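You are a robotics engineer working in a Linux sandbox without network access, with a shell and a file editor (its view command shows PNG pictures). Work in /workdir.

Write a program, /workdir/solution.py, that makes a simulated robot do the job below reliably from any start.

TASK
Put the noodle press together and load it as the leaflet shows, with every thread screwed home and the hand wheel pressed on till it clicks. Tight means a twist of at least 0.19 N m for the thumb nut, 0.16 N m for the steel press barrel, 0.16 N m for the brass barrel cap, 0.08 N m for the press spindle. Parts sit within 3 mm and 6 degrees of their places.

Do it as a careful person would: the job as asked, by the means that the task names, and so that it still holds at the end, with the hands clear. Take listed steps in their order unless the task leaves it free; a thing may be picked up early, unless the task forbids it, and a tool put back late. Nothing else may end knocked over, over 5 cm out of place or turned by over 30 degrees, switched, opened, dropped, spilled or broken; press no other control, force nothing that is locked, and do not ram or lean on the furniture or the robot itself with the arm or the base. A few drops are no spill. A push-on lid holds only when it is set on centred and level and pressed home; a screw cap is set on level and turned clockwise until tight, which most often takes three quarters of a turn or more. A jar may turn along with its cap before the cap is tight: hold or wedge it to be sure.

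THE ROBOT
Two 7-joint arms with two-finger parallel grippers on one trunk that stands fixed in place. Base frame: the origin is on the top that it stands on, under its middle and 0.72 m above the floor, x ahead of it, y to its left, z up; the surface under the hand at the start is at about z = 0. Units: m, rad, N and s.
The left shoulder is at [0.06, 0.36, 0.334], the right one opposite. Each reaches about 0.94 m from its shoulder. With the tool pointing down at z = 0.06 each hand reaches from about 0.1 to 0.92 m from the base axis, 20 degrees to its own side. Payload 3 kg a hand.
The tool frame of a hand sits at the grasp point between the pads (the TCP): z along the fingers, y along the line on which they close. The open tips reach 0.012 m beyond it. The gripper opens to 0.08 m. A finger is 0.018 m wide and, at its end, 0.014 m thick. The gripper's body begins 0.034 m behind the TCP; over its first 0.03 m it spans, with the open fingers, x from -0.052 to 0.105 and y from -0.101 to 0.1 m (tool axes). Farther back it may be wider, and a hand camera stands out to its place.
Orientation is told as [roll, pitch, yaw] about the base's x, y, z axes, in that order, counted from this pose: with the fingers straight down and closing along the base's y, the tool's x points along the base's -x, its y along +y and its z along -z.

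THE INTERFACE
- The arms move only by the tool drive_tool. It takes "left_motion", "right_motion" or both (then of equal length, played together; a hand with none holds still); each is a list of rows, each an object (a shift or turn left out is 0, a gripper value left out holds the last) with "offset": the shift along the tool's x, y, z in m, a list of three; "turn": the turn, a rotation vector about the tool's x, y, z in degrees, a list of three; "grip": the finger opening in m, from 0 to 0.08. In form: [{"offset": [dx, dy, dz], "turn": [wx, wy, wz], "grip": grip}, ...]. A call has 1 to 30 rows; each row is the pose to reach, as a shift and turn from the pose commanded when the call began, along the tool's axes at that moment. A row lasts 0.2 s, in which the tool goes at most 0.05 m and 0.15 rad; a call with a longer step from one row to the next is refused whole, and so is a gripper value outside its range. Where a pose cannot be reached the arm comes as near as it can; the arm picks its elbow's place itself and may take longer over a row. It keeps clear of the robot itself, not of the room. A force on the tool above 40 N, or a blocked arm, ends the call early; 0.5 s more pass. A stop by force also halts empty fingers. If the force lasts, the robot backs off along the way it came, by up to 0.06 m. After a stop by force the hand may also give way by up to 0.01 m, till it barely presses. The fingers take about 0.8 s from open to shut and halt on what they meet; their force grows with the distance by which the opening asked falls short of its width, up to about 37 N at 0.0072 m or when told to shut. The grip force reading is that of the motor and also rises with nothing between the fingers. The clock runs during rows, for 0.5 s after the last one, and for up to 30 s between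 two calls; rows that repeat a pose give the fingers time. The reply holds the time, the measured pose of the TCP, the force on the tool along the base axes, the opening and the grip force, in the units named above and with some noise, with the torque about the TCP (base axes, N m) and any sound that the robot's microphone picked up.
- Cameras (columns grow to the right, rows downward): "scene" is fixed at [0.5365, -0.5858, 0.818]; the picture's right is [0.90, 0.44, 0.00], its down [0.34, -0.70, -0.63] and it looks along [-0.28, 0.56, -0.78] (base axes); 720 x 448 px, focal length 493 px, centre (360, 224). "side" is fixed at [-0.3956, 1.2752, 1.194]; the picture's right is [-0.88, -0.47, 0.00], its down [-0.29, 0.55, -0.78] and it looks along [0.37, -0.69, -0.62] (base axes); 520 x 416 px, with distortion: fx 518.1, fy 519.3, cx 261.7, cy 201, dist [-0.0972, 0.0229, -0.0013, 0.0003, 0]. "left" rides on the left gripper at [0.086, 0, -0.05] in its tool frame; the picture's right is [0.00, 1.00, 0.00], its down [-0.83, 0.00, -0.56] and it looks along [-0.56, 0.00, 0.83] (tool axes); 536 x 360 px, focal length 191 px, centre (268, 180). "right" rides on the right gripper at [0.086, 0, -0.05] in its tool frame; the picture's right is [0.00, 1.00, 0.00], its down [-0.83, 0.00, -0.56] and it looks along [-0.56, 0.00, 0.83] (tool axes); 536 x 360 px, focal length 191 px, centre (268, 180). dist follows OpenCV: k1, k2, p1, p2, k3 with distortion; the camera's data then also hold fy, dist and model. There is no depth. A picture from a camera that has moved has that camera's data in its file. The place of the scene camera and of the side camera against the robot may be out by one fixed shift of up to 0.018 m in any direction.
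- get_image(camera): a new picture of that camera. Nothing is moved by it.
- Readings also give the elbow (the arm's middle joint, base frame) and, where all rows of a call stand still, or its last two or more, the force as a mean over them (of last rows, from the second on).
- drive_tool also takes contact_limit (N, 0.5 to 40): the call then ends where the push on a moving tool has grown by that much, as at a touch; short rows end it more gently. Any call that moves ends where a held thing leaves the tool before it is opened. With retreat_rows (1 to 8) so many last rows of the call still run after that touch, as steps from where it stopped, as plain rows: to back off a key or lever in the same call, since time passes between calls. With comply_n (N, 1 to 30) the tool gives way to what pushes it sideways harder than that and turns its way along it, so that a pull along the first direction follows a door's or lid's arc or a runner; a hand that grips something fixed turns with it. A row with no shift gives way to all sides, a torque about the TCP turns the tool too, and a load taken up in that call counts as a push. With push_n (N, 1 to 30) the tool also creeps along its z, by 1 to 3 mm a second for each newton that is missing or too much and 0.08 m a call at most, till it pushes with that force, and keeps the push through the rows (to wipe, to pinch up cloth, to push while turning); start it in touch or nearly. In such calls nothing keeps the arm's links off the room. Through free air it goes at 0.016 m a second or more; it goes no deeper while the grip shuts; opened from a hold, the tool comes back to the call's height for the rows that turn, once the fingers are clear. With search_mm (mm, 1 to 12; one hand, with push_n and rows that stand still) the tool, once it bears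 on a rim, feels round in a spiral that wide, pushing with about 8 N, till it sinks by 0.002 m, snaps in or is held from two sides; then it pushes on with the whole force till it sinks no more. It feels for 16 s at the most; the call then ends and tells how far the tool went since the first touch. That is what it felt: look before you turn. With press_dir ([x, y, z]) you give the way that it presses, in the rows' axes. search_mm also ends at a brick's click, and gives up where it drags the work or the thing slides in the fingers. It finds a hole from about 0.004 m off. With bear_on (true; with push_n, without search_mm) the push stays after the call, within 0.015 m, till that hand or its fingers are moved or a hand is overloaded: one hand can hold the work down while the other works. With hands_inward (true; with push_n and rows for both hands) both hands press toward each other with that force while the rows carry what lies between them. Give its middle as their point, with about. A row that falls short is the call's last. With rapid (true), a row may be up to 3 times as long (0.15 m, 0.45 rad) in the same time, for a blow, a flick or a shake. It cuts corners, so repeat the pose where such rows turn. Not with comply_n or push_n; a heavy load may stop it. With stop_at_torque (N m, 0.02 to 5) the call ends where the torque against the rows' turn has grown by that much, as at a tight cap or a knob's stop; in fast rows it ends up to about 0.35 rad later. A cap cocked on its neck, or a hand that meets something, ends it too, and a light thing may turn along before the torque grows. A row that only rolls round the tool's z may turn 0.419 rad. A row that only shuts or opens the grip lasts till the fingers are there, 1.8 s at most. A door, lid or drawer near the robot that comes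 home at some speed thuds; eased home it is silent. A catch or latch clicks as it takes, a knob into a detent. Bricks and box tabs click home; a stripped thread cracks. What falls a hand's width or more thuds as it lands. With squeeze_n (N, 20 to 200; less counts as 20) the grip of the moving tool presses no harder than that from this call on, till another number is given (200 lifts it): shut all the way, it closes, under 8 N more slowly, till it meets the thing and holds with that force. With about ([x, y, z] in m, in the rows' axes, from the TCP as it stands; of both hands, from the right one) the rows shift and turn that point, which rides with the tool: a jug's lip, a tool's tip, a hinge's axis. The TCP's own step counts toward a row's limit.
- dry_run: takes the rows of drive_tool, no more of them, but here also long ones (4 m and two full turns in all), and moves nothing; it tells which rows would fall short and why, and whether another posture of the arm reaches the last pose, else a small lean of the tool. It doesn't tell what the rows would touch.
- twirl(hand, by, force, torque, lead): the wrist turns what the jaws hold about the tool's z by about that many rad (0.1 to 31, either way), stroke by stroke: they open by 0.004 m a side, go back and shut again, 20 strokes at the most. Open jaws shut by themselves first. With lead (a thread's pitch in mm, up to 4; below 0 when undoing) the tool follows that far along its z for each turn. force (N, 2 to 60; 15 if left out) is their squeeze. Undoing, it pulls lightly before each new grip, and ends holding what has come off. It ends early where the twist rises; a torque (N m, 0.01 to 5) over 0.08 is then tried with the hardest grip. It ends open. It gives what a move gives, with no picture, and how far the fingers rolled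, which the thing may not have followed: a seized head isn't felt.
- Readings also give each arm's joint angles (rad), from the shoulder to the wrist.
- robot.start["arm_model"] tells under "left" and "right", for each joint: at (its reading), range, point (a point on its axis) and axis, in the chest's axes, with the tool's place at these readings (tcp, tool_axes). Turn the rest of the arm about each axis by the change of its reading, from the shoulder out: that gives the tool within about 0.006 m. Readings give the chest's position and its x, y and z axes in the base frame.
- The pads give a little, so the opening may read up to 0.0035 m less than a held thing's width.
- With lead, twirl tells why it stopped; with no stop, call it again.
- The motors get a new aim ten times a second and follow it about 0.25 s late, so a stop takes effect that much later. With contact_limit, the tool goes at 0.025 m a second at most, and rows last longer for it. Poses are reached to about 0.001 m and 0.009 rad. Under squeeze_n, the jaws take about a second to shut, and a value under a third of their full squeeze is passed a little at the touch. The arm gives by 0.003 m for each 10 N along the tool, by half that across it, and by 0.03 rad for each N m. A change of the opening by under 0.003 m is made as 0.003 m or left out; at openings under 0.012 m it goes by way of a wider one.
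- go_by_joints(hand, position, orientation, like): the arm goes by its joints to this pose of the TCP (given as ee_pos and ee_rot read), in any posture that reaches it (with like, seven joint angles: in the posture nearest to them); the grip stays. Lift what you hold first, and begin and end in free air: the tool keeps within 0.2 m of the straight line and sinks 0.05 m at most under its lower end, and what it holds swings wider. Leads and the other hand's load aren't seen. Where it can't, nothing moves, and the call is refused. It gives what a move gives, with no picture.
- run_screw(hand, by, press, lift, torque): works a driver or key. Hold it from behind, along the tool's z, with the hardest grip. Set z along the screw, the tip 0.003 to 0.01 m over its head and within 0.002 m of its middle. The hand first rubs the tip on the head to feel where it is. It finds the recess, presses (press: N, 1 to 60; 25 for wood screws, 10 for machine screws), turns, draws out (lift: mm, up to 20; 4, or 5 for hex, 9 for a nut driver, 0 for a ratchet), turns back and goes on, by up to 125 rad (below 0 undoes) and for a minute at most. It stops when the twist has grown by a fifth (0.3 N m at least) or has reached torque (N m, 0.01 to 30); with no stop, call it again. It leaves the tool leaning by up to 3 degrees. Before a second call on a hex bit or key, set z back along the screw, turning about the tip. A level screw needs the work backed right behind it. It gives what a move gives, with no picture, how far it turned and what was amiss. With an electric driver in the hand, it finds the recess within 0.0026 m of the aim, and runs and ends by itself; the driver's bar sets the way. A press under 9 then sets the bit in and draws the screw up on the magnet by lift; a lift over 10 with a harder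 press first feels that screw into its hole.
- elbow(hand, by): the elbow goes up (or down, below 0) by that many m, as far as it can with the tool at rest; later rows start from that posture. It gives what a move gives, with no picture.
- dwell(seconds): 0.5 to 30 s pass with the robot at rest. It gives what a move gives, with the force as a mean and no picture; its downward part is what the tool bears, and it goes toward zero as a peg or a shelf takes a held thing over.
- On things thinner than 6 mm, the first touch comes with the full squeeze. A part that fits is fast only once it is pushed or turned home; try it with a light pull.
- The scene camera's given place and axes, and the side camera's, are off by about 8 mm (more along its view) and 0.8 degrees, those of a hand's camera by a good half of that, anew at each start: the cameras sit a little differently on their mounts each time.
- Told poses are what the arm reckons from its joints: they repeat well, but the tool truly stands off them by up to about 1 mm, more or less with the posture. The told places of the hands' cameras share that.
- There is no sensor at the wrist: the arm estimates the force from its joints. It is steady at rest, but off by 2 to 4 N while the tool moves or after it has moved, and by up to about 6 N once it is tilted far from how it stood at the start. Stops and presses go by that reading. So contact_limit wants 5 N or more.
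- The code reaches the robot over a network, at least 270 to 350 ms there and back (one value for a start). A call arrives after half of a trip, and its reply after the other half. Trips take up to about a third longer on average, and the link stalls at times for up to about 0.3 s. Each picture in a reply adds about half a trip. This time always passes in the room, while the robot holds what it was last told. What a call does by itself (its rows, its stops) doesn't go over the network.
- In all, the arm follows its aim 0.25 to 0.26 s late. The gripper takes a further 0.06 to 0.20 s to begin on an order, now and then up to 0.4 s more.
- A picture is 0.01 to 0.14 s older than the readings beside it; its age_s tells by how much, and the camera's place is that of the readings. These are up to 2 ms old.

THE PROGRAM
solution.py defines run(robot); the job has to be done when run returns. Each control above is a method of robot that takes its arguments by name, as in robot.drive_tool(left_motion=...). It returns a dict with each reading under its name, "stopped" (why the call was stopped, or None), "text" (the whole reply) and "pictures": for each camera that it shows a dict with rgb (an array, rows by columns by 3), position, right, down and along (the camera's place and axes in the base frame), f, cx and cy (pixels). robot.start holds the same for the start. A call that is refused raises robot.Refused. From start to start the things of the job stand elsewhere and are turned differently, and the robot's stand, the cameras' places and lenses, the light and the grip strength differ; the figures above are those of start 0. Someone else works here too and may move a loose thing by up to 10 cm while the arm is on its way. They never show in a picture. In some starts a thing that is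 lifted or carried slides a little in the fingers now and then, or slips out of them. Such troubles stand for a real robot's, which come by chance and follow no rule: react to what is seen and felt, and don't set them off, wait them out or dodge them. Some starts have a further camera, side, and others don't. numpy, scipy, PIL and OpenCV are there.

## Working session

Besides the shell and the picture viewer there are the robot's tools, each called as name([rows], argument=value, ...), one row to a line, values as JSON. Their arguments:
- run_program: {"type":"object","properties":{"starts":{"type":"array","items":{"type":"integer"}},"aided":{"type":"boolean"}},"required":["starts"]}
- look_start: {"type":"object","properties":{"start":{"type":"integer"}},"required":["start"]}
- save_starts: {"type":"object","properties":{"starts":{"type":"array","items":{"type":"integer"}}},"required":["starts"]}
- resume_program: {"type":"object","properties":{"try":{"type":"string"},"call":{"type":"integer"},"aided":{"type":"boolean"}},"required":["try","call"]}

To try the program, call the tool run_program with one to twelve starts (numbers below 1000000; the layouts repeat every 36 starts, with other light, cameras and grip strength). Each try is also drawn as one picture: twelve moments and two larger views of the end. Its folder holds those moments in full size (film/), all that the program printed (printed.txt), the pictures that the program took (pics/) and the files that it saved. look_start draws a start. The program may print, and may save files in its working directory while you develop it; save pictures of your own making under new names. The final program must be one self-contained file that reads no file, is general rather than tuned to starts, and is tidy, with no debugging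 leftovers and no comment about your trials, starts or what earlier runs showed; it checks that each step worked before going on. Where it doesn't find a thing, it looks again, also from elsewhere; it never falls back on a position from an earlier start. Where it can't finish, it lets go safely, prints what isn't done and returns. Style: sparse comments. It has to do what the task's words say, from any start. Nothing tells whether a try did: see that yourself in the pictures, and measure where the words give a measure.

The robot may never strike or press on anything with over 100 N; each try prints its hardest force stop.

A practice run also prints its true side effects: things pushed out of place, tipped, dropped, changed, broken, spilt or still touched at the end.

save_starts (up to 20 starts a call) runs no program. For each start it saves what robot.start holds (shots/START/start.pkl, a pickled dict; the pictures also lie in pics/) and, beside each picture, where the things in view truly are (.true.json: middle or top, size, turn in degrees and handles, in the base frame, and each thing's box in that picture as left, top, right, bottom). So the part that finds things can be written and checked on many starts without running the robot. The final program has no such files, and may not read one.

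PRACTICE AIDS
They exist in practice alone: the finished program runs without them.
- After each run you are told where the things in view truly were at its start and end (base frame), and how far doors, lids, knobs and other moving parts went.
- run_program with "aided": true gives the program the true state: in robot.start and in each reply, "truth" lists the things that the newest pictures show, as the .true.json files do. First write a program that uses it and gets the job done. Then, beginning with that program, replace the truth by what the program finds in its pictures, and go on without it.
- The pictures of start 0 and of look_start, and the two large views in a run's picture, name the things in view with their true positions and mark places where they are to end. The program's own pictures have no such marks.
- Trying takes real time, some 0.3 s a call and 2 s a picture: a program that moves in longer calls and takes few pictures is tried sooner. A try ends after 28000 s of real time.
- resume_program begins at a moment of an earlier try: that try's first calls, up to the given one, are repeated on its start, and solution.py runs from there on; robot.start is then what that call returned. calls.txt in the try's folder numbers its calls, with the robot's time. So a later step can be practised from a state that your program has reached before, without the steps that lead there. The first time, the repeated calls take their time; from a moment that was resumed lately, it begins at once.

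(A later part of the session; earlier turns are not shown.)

```bash
cd /workdir && cat dev/find.py dev/bench.py
```

```text
def features(view):
    spots, marks = cv2.SIFT_create(1200, contrastThreshold=0.025).detectAndCompute(view.rgb.mean(2).astype(np.uint8), None)
    if len(spots) < 2:
        return np.zeros((2, 2)), np.zeros((2, 128))
    return np.array([spot.pt for spot in spots]) - 0.25, np.sqrt(marks / marks.sum(1, keepdims=True))


def meeting(a, b, here, there):
    """By how many pixels the rays of two views miss each other, and how far from the nearer camera that is."""
    first, second, base = a.rays(here), b.rays(there), b.eye - a.eye
    normal = np.cross(first, second)
    square = (normal ** 2).sum(1) + 1e-9
    depths = [(np.cross(base, ray) * normal).sum(1) / square for ray in (second, first)]
    return a.f * (normal @ base) / np.sqrt(square) / np.hypot(*depths), np.minimum(*depths)


def calibrate(views, lenses):
    """Finds how the cameras sit, from the spots that several views share."""
    pairs = []
    for (a, (here, first)), (b, (there, second)) in combinations([(view, features(view)) for view in views], 2):
        unlike = 1 - first @ second.T
        best, two = unlike.argmin(1), np.sort(unlike, 1)[:, :2]
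        keep = (unlike.argmin(0)[best] == np.arange(len(best))) & (two[:, 0] < 0.65 * two[:, 1])
        here, there = here[keep], there[best[keep]]
        miss, depth = meeting(a, b, here, there)
        keep = (abs(miss) < 20) & (depth > 0.12) & (np.linalg.norm(here - there, axis=1) > 3)
        pairs.append((a, b, here[keep], there[keep]))

    def misses(errors):
        for lens, error in zip(lenses, errors.reshape(-1, 6)):
            lens.error = error * LENS_SPREAD
        return np.concatenate([meeting(*pair)[0] for pair in pairs])

    errors = np.zeros(6 * len(lenses))
    for scale in (8, 4, 2, 1, 0.6, 0.6):
        miss, step = misses(errors), 0 * errors
        slope = np.stack([misses(errors + 1e-3 * e) - miss for e in np.eye(len(errors))], 1) / 1e-3
        for _ in range(5):
            weighted = slope.T / (scale ** 2 + (miss + slope @ step) ** 2)
            step = -np.linalg.solve(weighted @ slope + np.eye(len(errors)), weighted @ miss + errors)
        errors += step
    misses(errors)


class Chart:
    """What several views show of a part of the table, on a grid."""
    CELL, SLICE, BORDER = 0.002, 0.0037, 110

    def __init__(self, views, low, high):
        self.views, self.low = views, np.array(low[:2], float)
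        self.shape = tuple(int(n) for n in (np.array(high[:2]) - self.low) / self.CELL)
        self.fields = {}
        self.weights = [view.sharpness(0.01) for view in views]

    def flat(self, view, image, z):
        """A view's image as it would lie on the level plane at some height."""
        plane = np.array([[0, self.CELL, self.low[0]], [self.CELL, 0, self.low[1]], [0, 0, z]]) - np.outer(view.eye, [0, 0, 1])
        camera = np.array([[view.f, 0, view.centre[0]], [0, view.f, view.centre[1]], [0, 0, 1]])
        return cv2.warpPerspective(image, camera @ view.axes.T @ plane, self.shape[::-1],
                                   flags=cv2.INTER_LINEAR | cv2.WARP_INVERSE_MAP)

    def field(self, level):
        """The edges that the views agree on at one height: cosine and sine of their doubled angles, in 127ths."""
        if level not in self.fields:
            total, weights = np.zeros(self.shape, np.complex64), np.full(self.shape, 0.3, np.float32)
            for view, weight in zip(self.views, self.weights):
                soft, weight, clear = (self.flat(view, x, level * self.SLICE) for x in (view.soft, weight, cv2.magnitude(*cv2.split(view.grain))))
                gy, gx = (cv2.Sobel(soft, cv2.CV_32F, *order) for order in ((1, 0), (0, 1)))
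                way = cv2.transform(gx * gx - gy * gy, np.ones((1, 3))) + 2j * cv2.transform(gx * gy, np.ones((1, 3)))
                total += way * (weight * clear / (abs(way) + 1e-6))
                weights += weight
            self.fields[level] = [np.pad((127 * cv2.GaussianBlur(x / weights, (0, 0), 0.6)).round().astype(np.int8), self.BORDER)
                                  for x in (total.real, total.imag)]
        return self.fields[level]

    def votes(self, thing, turns, stride):
        """How well a thing fits at each place of the grid, and at which of some turns."""
        points, tangents = [], []
        for a in np.arange(6) * np.pi / 3:
            p, t = thing.visible(thing.p + [0.12 * np.cos(a), 0.12 * np.sin(a), 0.3])
            keep = (abs(t[:, 2]) < 0.8) & (p[:, 2] < (0.03 if thing.name == 'leaflet' else 0.07))
            points.append(p[keep] - thing.p * [1, 1, 0]), tangents.append(t[keep])
        picked = np.random.default_rng(0).permutation(sum(map(len, points)))[:140]
        points, tangents = np.vstack(points)[picked], np.vstack(tangents)[picked]
        best = which = np.full(np.zeros(self.shape)[::stride, ::stride].shape, -127.0 * len(points), np.float32)
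        for angle in turns:
            cells = np.round(points @ turn(2, angle).T / [self.CELL, self.CELL, self.SLICE]).astype(int)
            double = (2 * (np.arctan2(tangents[:, 1], tangents[:, 0]) + angle) + np.pi).astype(np.float32)
            score = np.zeros_like(best)
            for (i, j, level), *factors in zip(cells + [self.BORDER, self.BORDER, 0], np.cos(double), np.sin(double)):
                for field, factor in zip(self.field(level), factors):
                    score += np.multiply(field[i:i + self.shape[0]:stride, j:j + self.shape[1]:stride], factor, dtype=np.float32)
            which, best = np.where(score > best, angle, which), np.maximum(score, best)
        return best / (127 * len(points)), which

    def candidates(self, thing):
        """Likely poses of a thing that rests like this one, the best first."""
        turns = TURNS.get(thing.name, np.arange(36) * np.pi / 18 if thing.lying else [0.0])
        stride = 2 if thing.name in TURNS else 1
        score, angle = self.votes(thing, turns, stride)
        window = np.ones((15, 101) if thing.name == 'leaflet' else (12 // stride + 1,) * 2, np.uint8)
        peaks = np.argwhere((score == cv2.dilate(score, window)) & (score > 0.06))
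        for i, j in sorted(peaks, key=lambda peak: -score[tuple(peak)]):
            p = np.r_[self.low + self.CELL * stride * np.array([i, j]), thing.p[2]]
            yield Thing(thing.name, p, turn(2, angle[i, j]) @ thing.R)

    def find(self, name, known, tilts=(0,), count=1, near=None, floor=0.0, least=0.5):
        """The things of a kind that show best, apart from known ones; those far from a given point count for less."""
        def far(thing):
            return 0 if near is None else max(np.linalg.norm(thing.p - near) - 0.45, 0)

        found = []
        for tilt in tilts:
            model, rough = resting(name, floor * UP, tilt), []
            fresh = (x for x in self.candidates(model) if far(x) < 0.2 and not any(other.covers(x) for other in known))
            for thing in islice(fresh, 60 if model.lying else 10):
                views = self.views if name == 'leaflet' else facing(thing, self.views, 5)
                others = [x for x in known if np.linalg.norm(x.middle - thing.p) < 0.1 + 0.25 * (x.name == 'leaflet')]
                if name == 'leaflet':
                    slides = np.arange(-0.25, 0.25, 0.002)[:, None] * thing.R[:, 1]
                    thing.p += slides[agreement(thing, views, (), slides, 100).argmax()]
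                if views:
                    rough.append((likeness(thing, views, others) - 2 * far(thing), thing, views, others))
            for _, thing, views, others in sorted(rough, key=lambda x: -x[0])[:count + (11 if model.lying else 5)]:
                search(thing, views, 0.009 if model.lying else 0.004, np.arange(-4, 5) * 0.06 if model.lying else (0,), others)
                thing.score = likeness(thing, views, others) - 2 * far(thing)
                found.append(thing)
        out = []
        for thing in sorted(found, key=lambda x: -x.score):
            if thing.score > least and not any(other.covers(thing) for other in out):
                out.append(thing)
        return out[:count]

    def clutter(self, known):
        """Blocks round whatever else stands on the table: the space through which no view shows bare table."""
        plain = [cv2.erode(view.plain(), np.ones((2, 2))) * (weight > 0) for view, weight in zip(self.views, self.weights)]
        standing, blocks = np.ones(self.shape, np.uint8), []
        for thing in known:
            outline = cv2.convexHull(((thing.cloud()[:, 1::-1] - self.low[::-1]) / self.CELL).astype(np.int32))
            cv2.polylines(cv2.fillConvexPoly(standing, outline, 0), [outline], True, 0, 13)
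        for levels, top in (((0.005, 0.012), 0.035), ((0.022, 0.032, 0.042), 0.1)):
            for z in levels:
                standing &= sum(self.flat(view, mask, z) for view, mask in zip(self.views, plain)) < 0.9
            standing = cv2.morphologyEx(standing, cv2.MORPH_OPEN, np.ones((3, 3), np.uint8))
            for i, j in np.ndindex(*(n // 30 + 1 for n in self.shape)):
                cells = np.argwhere(standing[30 * i:30 * i + 30, 30 * j:30 * j + 30]) + [30 * i, 30 * j]
                if len(cells):
                    blocks.append(prism(np.c_[self.low + self.CELL * cells, np.full(len(cells), top)]))
        return blocks


def facing(thing, views, count):
    """The nearest views that have a thing's middle in sight."""
    middle = thing.middle[None]
    views = [view for view in views if view.shows(middle, 12)[0] and not view.fingers[0].hides(middle, view.eye)[0]]
    return sorted(views, key=lambda view: np.linalg.norm(view.eye - middle))[:count]


def likeness(thing, views, others=()):
    """How well edges and colour match a thing at its pose: about 1 where it is, under a half where it is not."""
    colours = np.vstack([thing.colours(view, others) for view in views])
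    if len(colours) < 5:
        return 0.0
    usual, *tint = LOOKS[thing.name]
    red, green, blue = np.median(colours, 0)
    spread = 0.3 * np.abs(tint) + [0.07, 0.1, 0.8 if thing.p[2] > 0.03 else 0.35]
    off = ([red - green, green - blue, (red + green + blue) / 3] - np.array(tint)) / spread
    return agreement(thing, views, others)[0] / usual * np.exp(-0.15 * (off ** 2).sum())


def racked(rack, views):
    """Legs for the sockets of the rack, those that show best first."""
    legs = [Thing('leg', rack.at([x, 0, 0.005]), rack.R) for x in (-0.05, 0, 0.05)]
    for leg in legs:
        leg.score = min(agreement(leg, facing(leg, views, 6), [rack])[0] / 0.23, 1)
    return sorted(legs, key=lambda leg: -leg.score)


def perched(like, heights, views, others):
    """The best pose near that of a thing, for one that may be tipped and rest on others at about one of some heights."""
    views, guesses = facing(like, views, 4), []
    shifts = np.vstack([grid(*np.eye(3)[:2], 0.036, 0.002) + z * UP for z in (-0.003, 0, 0.003)])
    tips = [np.eye(3)] + [lean(turn(2, way)[0], angle) for angle in (0.15, 0.3, 0.45) for way in np.arange(8) * np.pi / 4]
    spins = np.arange(-3, 4) * 0.08 if like.name == 'bridge' else (0,)
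    for z, tip, spin in product(heights, tips[:9] if len(spins) > 1 else tips, spins):
        thing = Thing(like.name, like.p + z * UP, tip @ turn(2, spin) @ like.R)
        scores = agreement(thing, views, others, shifts, 60)
        thing.p, thing.score = thing.p + shifts[scores.argmax()], scores.max()
        guesses.append(thing)
    guesses = sorted(guesses, key=lambda x: -x.score)[:10] if views else []
    for thing in guesses:
        thing.free = np.diag([0.003, 0.003, 0.003, 0.08, 0.08, 0.08 * (thing.name in ANGULAR)])
        adjust([thing], views, others)
        thing.score = likeness(thing, views, others)
    return sorted(guesses, key=lambda x: -x.score)[:1]


CIRCLE = np.arange(24) * np.pi / 12
TABLE = (-0.08, -0.95), (0.7, 0.95)
FLOOR = block([0, 0, 1, 0])
FIXTURES = [block([-1, 0, 0, -0.74]), prism([[-0.112, -0.03, 0.1], [-0.112, 0.03, 0], [0.052, -0.03, 0], [0.052, 0.03, 0]]),
            prism([[x, y, 0.055] for x in (-0.055, 0.035) for y in (-0.045, 0.045)])]
UNSEEN = [block([0, 0, 1, 0.11]), block([0, 0, 1, 0.25], [-0.74, 0, 0.67, -0.318]), block([-1, 0, 0, -0.78])]
SURVEY = ((-0.9, 0.36, 0.24, 0, 0.45), (-0.1, 0.36, 0.24, 0, 0.45), (0.7, 0.36, 0.24, 0, 0.45), (1.3, 0.36, 0.24, 0, 0.45),
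          (1.1, 0.42, 0.24, 3, 0), (0.6, 0.46, 0.26, 3, 0), (-0.2, 0.42, 0.26, 3, 0), (-0.9, 0.42, 0.24, 1.5, 0.2))


class Bench:
    """The robot and what it knows of the table."""

    def __init__(self, robot):
        self.robot, self.last, self.sounds = robot, robot.start, ''
        self.arms = [Arm(self, side) for side in ('left', 'right')]
        self.room, self.things, self.active, self.surveys = UNSEEN, [], None, 0

    def call(self, name, **arguments):
        try:
            self.last = getattr(self.robot, name)(**arguments)
        except self.robot.Refused as refusal:
            raise Setback(f'{name} was refused: {refusal}') from None
        self.sounds += ''.join(line for line in self.last['text'].split('\n') if line.startswith('heard'))
        return self.last

    def ask(self, name, **arguments):
        return getattr(self.robot, name)(**arguments)['text']

    def picture(self, arm):
        return self.robot.get_image(camera=arm.side)['pictures'][arm.side]

    def look(self, arm):
        return View(self.picture(arm), arm.lens, arm.mount, arm.opening)

    def named(self, name):
        return next(thing for thing in self.things if thing.name == name)

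    def around(self, thing):
        return [x for x in self.things if x is not thing and np.linalg.norm(x.middle - thing.middle) < 0.15 + 0.2 * (x.name == 'leaflet')]

    def blocks(self, *skipped):
        skipped += tuple(arm.held for arm in self.arms)
        return np.array(self.room + [b for thing in self.things if thing not in skipped for b in thing.blocks()])

    def park(self, arm):
        if np.linalg.norm(arm.p - arm.poses(PARKED)[0][0]) > 0.02 and not arm.travel(PARKED, [*self.blocks(), FLOOR]):
            raise Setback(f'the {arm.side} arm has no way to its rest')

    def rank(self, arm, options, blocks, opening, graze=0.0):
        """(cost, posture, poses) for those lists of poses that the arm can go through with the hand clear, or all but at the last."""
        balls, out = hand_balls(opening), []
        for poses in options:
            p, R = (np.array(x) for x in zip(*poses))
            gaps = np.minimum(hand_gap(p, R, blocks, balls), 4 * hand_gap(p, R, [FLOOR], balls[balls[:, 2] < -0.03]) - 0.01)
            q, cost = arm.posture(poses, blocks) if gaps[0] > 0.0005 and gaps[-1] > 0.0005 - graze else (None, None)
            if q is not None:
                out.append((cost + 3 * max(0, 1 - gaps.min() / 0.02) ** 2 + 3000 * max(0, 0.0005 - gaps[-1]) + arm.failures, q, poses))
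        return sorted(out, key=lambda option: option[0])

    def choose(self, options, blocks, opening):
        """The arm that suits some options best, with its ranking of them."""
        ranked = {arm: self.rank(arm, options, blocks, opening) for arm in self.arms}
        return min(ranked.items(), key=lambda x: (x[1][0][0] if x[1] else np.inf) + 2 * (x[0] is not self.active))

    def go(self, arm, ranked, grip=None, needed=True):
        """Takes the hand to the first pose of the best option that proves to be in reach; gives that option's poses."""
        if ranked:
            self.park(arm.twin)
            self.active = arm
        for _, q, poses in sorted(ranked, key=lambda option: option[0] + 0.15 * abs(option[1] - arm.q).max())[:8]:
            if arm.travel(q, [*self.blocks(), FLOOR], poses[1:], grip):
                return poses
        if needed:
            arm.failures += 2
            raise Setback(f'the {arm.side} arm found no way')

    def sight(self, arm, rolls=1):
        """Views from where the hand is, and from there with the hand rolled round its own axis."""
        p, R, q = arm.p, arm.R, arm.q
        arm.line(rest=1)
        views, sides, balls = [self.look(arm)], set(), np.vstack([hand_balls(arm.opening), arm.load])
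        for angle in (1.6, -1.6, 1.1, -1.1, 0.7, -0.7):
            Q = q + np.linspace(0, -arm.outward * angle, 9)[:, None] * np.eye(7)[6]
            if len(sides) < rolls and (angle > 0) not in sides and arm.low[6] + 0.2 < Q[-1, 6] < arm.high[6] - 0.2 \
                    and arm.gaps(Q, [], arm.twin.q)[0].min() > 0.015 and hand_gap(*arm.poses(Q), [*self.blocks(), FLOOR], balls).min() > 0.008:
                sides.add(angle > 0)
                arm.roll(angle)
                views.append(self.look(arm))
                arm.roll(-angle)
        if sides:
            arm.move(p, R)
        return views

    def survey(self):
        """Views of the whole table from both hands, from other places each time."""
        room, self.room, views = self.room, UNSEEN, []
        try:
            for arm in self.arms:
                self.park(arm.twin)
                shots, self.active = [], arm
                for swing, radius, z, roll, tilt in SURVEY:
                    way = -arm.outward * swing + 0.3 * np.sin(2 * self.surveys)
                    pose = arm.shoulder * [1, 1, 0] + [radius * np.cos(way), radius * np.sin(way), z], down(way - arm.outward * roll) @ turn(1, tilt)
                    q, _ = arm.posture([pose], self.blocks())
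                    if q is not None and arm.travel(q, self.blocks(), grip=0.08):
                        arm.line(rest=1)
                        shots.append((self.picture(arm), arm.p, arm.R))
                if arm.mount is None:
                    arm.mount, arm.shift, arm.skew = mounting(shots)
                    arm.lens.grey = np.median([shot[0]['rgb'][:240:8, ::8] for shot in shots], axis=(0, 1, 2))
                views += [View(shot[0], arm.lens, arm.mount) for shot in shots]
        finally:
            self.room, self.surveys = room, self.surveys + 1
        return views

    def overlook(self, point):
        """Views of the table round a point, from four sides."""
        views = []
        for way in np.arange(4) * np.pi / 2:
            options = [[(point * [1, 1, 0] + turn(2, way + aside) @ [-reach, 0, z], down(way + aside) @ turn(1, tilt))]
                       for aside in (-0.5, 0, 0.5) for z in (0.24, 0.27) for reach, tilt in ((0.03, 0), (0.1, 0), (0.12, 0.45), (0.2, 0.45))]
            if self.go(self.active, self.rank(self.active, options, self.blocks(), 0.08), 0.08, False):
                views += self.sight(self.active, 0)
        return views

    def peer(self, point):
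        """Views of a point from close by."""
        for distance, tilt in ((0.08, 0), (0.1, 0.5), (0.15, 0), (0.15, 0.7)):
            hands = [down(yaw) @ turn(1, tilt) for yaw in CIRCLE[::2]]
            if self.go(*self.choose([[(point - distance * R[:, 2], R)] for R in hands], self.blocks(), 0.08), 0.08, False):
                return self.sight(self.active, 2)
        return []

    def explore(self):
        """Finds the base plate, the leaflets, the parts and the room that other things take up."""
        for arm in self.arms:
            arm.line(np.r_[min(arm.p[0], 0.58) if arm.p[2] > 0.29 else arm.p[0], arm.p[1], max(arm.p[2], 0.37)])
        for arm in sorted(self.arms, key=lambda arm: -arm.outward * arm.p[1]):
            self.park(arm)
        views, lenses = self.survey(), [arm.lens for arm in self.arms]
        calibrate(views, lenses)
        chart = Chart(views, *TABLE)
        things = chart.find('base', [])
        if not things:
            raise Setback('the base plate was not found')
        base = things[0]
        things += chart.find('leaflet', things, count=4, least=0.6)
        for name in ('rack', 'bridge', 'dish', 'ring', 'cap', 'die', 'nut', 'wheel', 'piston', 'dough', 'barrel', 'spindle'):
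            things += chart.find(name, things, LIES[name] if name == 'spindle' else (0,), 1 + (name == 'nut'), base.p)
            if name in ('dish', 'barrel'):
                adjust([x for x in things if x.name != 'leaflet'], views, lenses=lenses)
        things += [leg for rack in things if rack.name == 'rack' for leg in racked(rack, views)[:2]]
        chart = Chart(views, (-0.08, base.p[1] - 0.62), (0.7, base.p[1] + 0.62))
        beyond = [block([0, 0, 1, 0.11], [0, -side, 0, -0.62 - side * base.p[1]]) for side in (-1, 1)]
        self.things, self.room = things, FIXTURES + beyond + chart.clutter(things)

    def tune(self, arm):
        """Measures the camera's place on the hand more finely, from close above the base plate or a large part."""
        for target in [x for x in self.things if x.name in ('base', 'bridge', 'dish', 'cap') and not arm.lens.tuned]:
            options = [[(target.p + z * UP, down(yaw)) for z in (0.15, 0.075)] for yaw in CIRCLE]
            ranked = [(cost + abs(q[6] + 0.8), q, poses) for cost, q, poses in self.rank(arm, options, self.blocks(), 0.08) if cost < 4]
            views = []
            for pose in self.go(arm, ranked, 0.08, False) or ():
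                arm.move(*pose)
                views += self.sight(arm, 2)
            if views:
                near = [x for x in self.things if x.name not in ('leaflet', 'leg', 'spindle') and np.linalg.norm(x.p - target.p) < 0.3]
                adjust(near, views, [x for x in self.things if x.name in ('leaflet', 'leg', 'barrel')], (4, 3, 2, 1.5, 1.5), [arm.lens])
                arm.lens.tuned = True
                return

    def refit(self, thing, views, radius=0.004, tips=False):
        """Corrects a thing's pose from views of it; gives its likeness there."""
        others, turning = self.around(thing), thing.lying or thing.name in ANGULAR
        if radius:
            thing.free = ON_TABLE if turning else ON_TABLE[:2]
            turns = np.arange(-8, 9) * 0.05 if radius > 0.01 else np.arange(-3, 4) * 0.03
            search(thing, views, radius, turns if turning else (0,), others)
        free = [np.r_[0.003 * axis, 0, 0, 0] for axis in np.eye(3)[:2]] + [np.r_[0, 0, 0.001 * (len(views) > 1) + 1e-5, 0, 0, 0]]
        free += [np.r_[0, 0, 0, 0.05 * UP]] * bool(turning)
        if thing.lying:
            free += [np.r_[0, 0, 0, 0.03 * unit(np.cross(thing.axis, UP))]]
        elif tips:
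            free += [np.r_[0, 0, 0, 0.02 * axis] for axis in np.eye(3)[:2]]
        thing.free = np.array(free)
        adjust([thing], views, others)
        return likeness(thing, views, others)
```

```bash
cd /workdir && sed -n 1,250p dev/job.py
```

```text
# For each part: the height and width at which it is gripped; the heights of its foot above what carries it when it
# first can touch, when it is let go and when it is home; and for a thread its pitch in mm and the twist to give it.
Part = namedtuple('Part', 'title grip width support entry stop home pitch twist', defaults=(0, 0))
PARTS = {
    'dish': Part('catch dish', 0.024, 0.0065, 'base', 0.0132, 0.01, 0.01),
    'leg': Part('leg', 0.057, 0.014, 'base', 0.03, 0.01, 0.01),
    'bridge': Part('bridge', 0.023, 0.051, 'base', 0.0955, 0.074, 0.074),
    'nut': Part('thumb nut', 0.0145, 0.026, 'bridge', 0.0215, 0.0175, 0.0095, 1.25, 0.28),
    'die': Part('die', 0.0145, 0.044, 'bridge', 0.0195, 0.0175, 0.0095),
    'ring': Part('seal ring', 0.015, 0.0055, 'bridge', 0.0195, 0.0175, 0.0175),
    'barrel': Part('barrel', 0.052, 0.045, 'bridge', 0.0195, 0.0166, 0.012, 1.5, 0.26),
    'dough': Part('dough', 0.034, 0.034, 'barrel', 0.064, 0.045, 0.0065),
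    'piston': Part('piston', 0.0265, 0.016, 'barrel', 0.064, 0.052, 0.04),
    'cap': Part('barrel cap', 0.0145, 0.054, 'barrel', 0.064, 0.0583, 0.0542, 1.5, 0.26),
    'spindle': Part('spindle', 0.046, 0.024, 'cap', 0.026, 0.0203, 0.0105, 2.5, 0.13),
    'wheel': Part('hand wheel', 0.0145, 0.053, 'cap', 0.0695, 0.06, 0.0581),
}
STEPS = (('dish', 0), ('leg', -1), ('leg', 1), ('bridge', 0), ('nut', -1), ('nut', 1), ('die', 0), ('ring', 0),
         ('barrel', 0), ('dough', 0), ('piston', 0), ('cap', 0), ('spindle', 0), ('wheel', 0))
# Parts that are pinched by their wall: its radius and slant. Parts of another width below some height: both of these.
WALLS = {'dish': (0.044, 0.47), 'ring': (0.0198, 0)}
WAISTS = {'spindle': (0.033, 0.0114), 'piston': (0.021, 0.036), 'barrel': (0.035, 0.058)}
SOFT = {'dough': (0.035, 0.0307)}
TILTS = (0, 0.3, -0.4, 0.5, 0.7, 0.85, 1.0)
PLAY = 0.011
PATIENCE = 8


def raised(thing):
    return thing.p[2] > 0.0075 and thing.tilt < 0.55


def tips(R):
    """How far the finger tips reach below the TCP."""
    return abs(R[2]) @ [0.011, 0.02, 0.0135]


def pinch(part, p, R):
    """Where fingers that close at a pose meet a part, in its own axes: the middle, the faces' normal and the width."""
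    spec, at, across = PARTS[part.name], (p - part.p) @ part.R, R[:, 1] @ part.R
    if abs(across[2]) > 0.8:
        length = part.shape[-1].high[2]
        return length / 2 * UP, np.sign(across[2]) * UP, length
    across = unit(across * (abs(across) == abs(across).max() if part.name == 'leg' else [1, 1, 0]))
    if part.name in WALLS:
        (radius, slant), side = WALLS[part.name], np.sign(at @ across)
        return side * radius * across + spec.grip * UP, across * np.cos(slant) - side * UP * np.sin(slant), spec.width
    height, width = WAISTS.get(part.name, (-1, 0))
    return at[2] * UP, across, width if at[2] < height else spec.width


def settled(part, p, R):
    """The place and axes, in the tool's, that a part takes when the fingers close on it."""
    middle, normal, _ = pinch(part, p, R)
    axes = Rotation.from_rotvec(np.cross(R.T @ part.R @ normal, [0, 1, 0])).as_matrix() @ R.T @ part.R
    return R.T @ (part.at(middle) - p) * [1, 0, 1] - axes @ middle, axes


def grasps(part, tilts):
    """The hand's poses round a part, for some tilts about the line on which the fingers close, each with its drawback."""
    spec, step = PARTS[part.name], {'piston': 0.012, 'bridge': 0.0085}.get(part.name, 0)
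    heading = np.arctan2(part.axis[1], part.axis[0])
    for tilt in tilts:
        lowest = 0.001 + tips(turn(1, tilt))
        if part.name in WALLS:
            radius, slant = WALLS[part.name]
            for yaw, side, less in product(CIRCLE[::2], (-1, 1), (0, 0.12, 0.32) if slant else (0,)):
                R = part.R @ down(yaw)
                wall = part.at([0, 0, max(spec.grip, lowest)]) + side * R[:, 1] * (radius - 0.009 * less)
                yield wall, lean(side * R[:, 1], slant - less) @ R @ turn(1, tilt), 1.5 * abs(tilt) + 4 * less
        elif not part.lying:
            inverted = part.axis[2] < 0
            p = part.at([0, 0, 0.008 if inverted else max(spec.grip, lowest + step)])
            for yaw in CIRCLE[::6 if part.name == 'leg' else 1]:
                yield np.r_[p[:2], max(p[2], lowest)], part.R @ turn(1, np.pi * inverted) @ down(yaw) @ turn(1, tilt), 1.5 * abs(tilt)
        else:
            places = (((0.042, 0, 0), (0.048, 0, 2), (0.022, 0, 3), (0.0295, np.pi / 2, 3)) if part.name == 'spindle' else
                      ((0.008 if part.tilt > 2 else max(spec.grip, 0.0175 + step), 0, 0),))
            for (along, across, drawback), flip in product(places, (0, np.pi)):
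                p = part.at([0, 0, along])
                yield np.r_[p[:2], max(p[2], lowest + 0.001)], down(heading + across + flip) @ turn(1, tilt), drawback + 0.5 * abs(tilt)


class Job(Bench):
    """Builds the press, one part after another."""

    def __init__(self, robot):
        super().__init__(robot)
        self.done, self.side, self.goal, self.tight, self.fast = [], 0, None, False, False

    def seat(self, part, height):
        """The part as it would stand over its place in the press."""
        support = self.named(PARTS[part.name].support)
        return Thing(part.name, support.at([self.side * SPAN, 0, height]), turn(2, support.yaw))

    def offset(self, part):
        """How far a part is from its home: sideways and upward."""
        away = part.p - self.seat(part, PARTS[part.name].home).p
        return np.linalg.norm(away[:2]), away[2]

    def placings(self, arm, part, hold, goal):
        """The ranked ways in which a hand with some hold on a part can bring it to a goal.

        A part that the hand cannot hold quite as it is to rest is set down on one edge and left to tip.
        """
        spec, seating, ranked = PARTS[part.name], raised(goal), []
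        own = turn(2, -np.arctan2(hold[1][2, 1], hold[1][2, 0]) * goal.lying)
        exact, cloud = goal.R @ own @ hold[1].T, goal.cloud()
        width = pinch(Thing(part.name, *hold), np.zeros(3), np.eye(3))[2]
        slant = np.arccos(min(-exact[2, 2], 1))
        most = 0.33 if part.name == 'dish' else 0 if seating or part.name == 'leg' else 0.24
        for slack in sorted({min(slant, most * f) for f in (0, 0.4, 0.7, 1)}):
            tip = lean(exact[:, 2], slack) if slack else np.eye(3)
            edge = cloud[(cloud @ tip[2]).argmin()]
            p, R = edge + tip @ (goal.p - exact @ hold[0] - edge), tip @ exact
            drop = 0 if seating else max(tips(R) - p[2], 0)
            if drop < 0.006 and slant - slack < (0.14 if seating and part.name not in ('spindle', 'dish') else 1.05):
                above = spec.entry - spec.stop + 0.03 if seating else 0.04
                yaws = (0,) if goal.lying else CIRCLE[::{'leg': 6, 'bridge': 12}.get(part.name, 1)]
                options = [[(goal.p + turn(2, yaw) @ (p - goal.p) + (z + drop) * UP, turn(2, yaw) @ R) for z in (above, 0.003)] for yaw in yaws]
                ranked += [(cost + 6 * slack + 300 * drop, q, poses) for cost, q, poses in self.rank(arm, options, self.blocks(part), width + PLAY)]
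            if ranked and min(x[0] for x in ranked) < 3:
                break
        return ranked

    def takings(self, part, goal, tilts):
        """The cost of the best way to move a part to a goal, the arm for it and its ranked grasps."""
        best, blocks = (np.inf, None, []), self.blocks(part)
        for arm in self.arms:
            onward, ranked = {}, []
            for p, R, drawback in grasps(part, tilts):
                hold = settled(part, p, R)
                kind = tuple(np.round(np.r_[10 * hold[0], hold[1].ravel() if part.name == 'bridge' else hold[1][:, 2]], 2))
                if onward.get(kind) == np.inf:
                    continue
                for cost, q, poses in self.rank(arm, [[(p + 0.05 * UP, R), (p, R)]], blocks, pinch(part, p, R)[2] + PLAY, 0.003):
                    if kind not in onward:
                        onward[kind] = min([x[0] for x in self.placings(arm, part, hold, goal)], default=np.inf)
                    ranked += [(cost + onward[kind] + drawback, q, poses)] * bool(onward[kind] < np.inf)
            cost = min([x[0] for x in ranked], default=np.inf) + 0.3 * (arm is not self.active)
            best = min(best, (cost, arm, ranked), key=lambda x: x[0])
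        return best

    def direct(self, part):
        """As takings, for the way from where a part is straight to its seat."""
        tilts = (0,) if part.tilt < 0.55 else (0.45, 0.6, 0.75) if part.name == 'spindle' else ()
        return self.takings(part, self.seat(part, PARTS[part.name].stop), tilts)

    def spots(self, part, tilt):
        """Free places on the table for a part at some tilt, each with the cost of going on from there."""
        base, out = self.named('base'), []
        points = np.array([(x, y, 0.004) for x in np.arange(0.12, 0.5, 0.02) for y in base.p[1] + np.arange(-0.4, 0.41, 0.02)])
        room = clearance(self.blocks(part), points[:, None], np.ptp(part.cloud(), axis=0).max() / 2)
        worth = np.minimum(room, 0.045) - 0.1 * np.linalg.norm(points - [0.3, base.p[1] / 3, 0], axis=1)
        worth[(room < 0.012) | (np.linalg.norm(points - part.p, axis=1) < 0.05) & (part is not self.active.held)] = -1
        kept = part.p, part.R
        for _ in range(6):
            if worth.max() > -1:
                point = points[worth.argmax()] * [1, 1, 0]
                worth[np.linalg.norm(points - point, axis=1) < 0.08] = -1
                for yaw in CIRCLE[::3] if 0 < tilt < 180 else CIRCLE[:12:4] if part.name in ANGULAR else (0,):
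                    goal = resting(part.name, point, tilt, yaw)
                    part.p, part.R = goal.p, goal.R
                    if tilt == 0 or part.name == 'spindle':
                        out.append((self.direct(part)[0], goal))
                    else:
                        out.append((self.takings(part, resting(part.name, point), (0.85, -0.4, 1.0))[0] + 4 if tilt < 115 else 18, goal))
        part.p, part.R = kept
        return sorted([x for x in out if x[0] < np.inf], key=lambda x: x[0])

    @staticmethod
    def rests(part):
        """The tilts at which a part may be put down on its way, the nearest to its seat first."""
        side = LIES.get(part.name, (0,))[0]
        return (side,) if part.name == 'spindle' else (0,) if part.tilt < 0.55 else (0, side) if part.tilt < 2 else (side, 180)

    def take(self, part, aside=False):
        """Picks a part up so that it can go to its seat, or else to a better place or rest on the table."""
        self.goal = self.seat(part, PARTS[part.name].stop) if not aside else None
        cost, arm, ranked = (np.inf, None, []) if aside else self.direct(part)
        for tilt in self.rests(part):
            for later, goal in self.spots(part, tilt) if cost > 7 and not (ranked and tilt != self.rests(part)[0]) else ():
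                if cost < max(later + 2, 7):
                    break
                way = self.takings(part, goal, TILTS)
                if max(way[0], later) + 2 < cost:
                    (_, arm, ranked), cost, self.goal = way, max(way[0], later) + 2, goal
        if not ranked:
            part.sure = False
            raise Setback('no hand can take it where it lies')
        p, R, moved = self.approach(arm, part, ranked)
        if moved:
            return
        width = pinch(part, p, R)[2]
        arm.grip(width + PLAY)
        arm.move(p + 0.025 * UP, R)
        if not arm.line(p, R, speed=0.02, contact_limit=9, rest=1):
            if arm.p[2] > p[2] + 0.003:
                arm.line(arm.p + 0.04 * UP)
                raise Setback('the fingers met something on their way down')
            arm.line(arm.p + 0.001 * UP, R)
        for opening in SOFT.get(part.name, (0,)):
            arm.grip(opening)
        if abs(arm.opening - width + 0.001) > min(0.005, width / 2):
            arm.grip(max(arm.opening, width) + PLAY)
            arm.line(arm.p + 0.05 * UP)
            raise Setback('the fingers did not close on it')
        arm.carry(part, *settled(part, arm.p, arm.R))
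        arm.move(arm.p + 0.045 * UP, speed=0.08, rest=1)
        self.feel(arm, self.look(arm))

    def approach(self, arm, part, ranked):
        """Goes above a grasp and measures the part from there; gives the grasp anew, and whether it is much changed."""
        p, R = self.go(arm, ranked, 0.08)[1]
        before, views = Thing(part.name, part.p, part.R), self.sight(arm)
        for radius, least in ((0.006, 0.75), (0.016, 0.5))[int(part.lying):]:
            if self.refit(part, views, radius) > least:
                angle = np.arctan2(*(part.R @ before.R.T)[1::-1, 0])
                place = part.at((p - before.p) @ before.R) if part.lying else part.p + turn(2, angle) @ (p - before.p)
                return place, turn(2, angle) @ R, np.linalg.norm(place - p) > 0.006 or abs(angle) > 0.15
            part.p, part.R = before.p, before.R
        part.sure = False
        raise Setback('it was not where it had been')

    def feel(self, arm, view):
        """Measures whether the held part has slid down in the fingers, or is gone."""
        part, (x, y, z) = arm.held, view.R.T
        part.p, part.R = view.p + view.R @ arm.hold[0], view.R @ arm.hold[1]
        width, fall = pinch(part, view.p, view.R)[2], unit(y * y[2] - UP)
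        steps = np.arange(-4, 31) * 0.0005
        scores = agreement(part, [view], (), steps[:, None] * fall)
        if scores.max() > 1.25 * scores[abs(steps) < 0.0012].max() + 0.03:
            part.p = part.p + steps[scores.argmax()] * fall
            part.free = np.array([np.r_[0.001 * fall, 0, 0, 0], np.r_[0, 0, 0, 0.01 * y]])
            adjust([part], [view])
        if part.name == 'bridge':
            part.free = np.array([np.r_[0, 0, 0, 0.01 * z], np.r_[0.0002 * x, 0, 0, 0], np.r_[0.0002 * y, 0, 0, 0]])
            adjust([part], [view])
        arm.carry(part, view.R.T @ (part.p - view.p), view.R.T @ part.R)
        part.free = np.diag([0.002, 0.002, 0.001, 0, 0, 0])[:3]
        adjust([part], [view])
        score = likeness(part, [view])
        if score < 0.55 and (part.name in SOFT or arm.opening < width - min(0.004, 0.6 * width)):
            arm.lose()
        return score

    def deliver(self, arm):
        """Brings the held part to its goal, or else to a free place on the table, and lets go of it there."""
```

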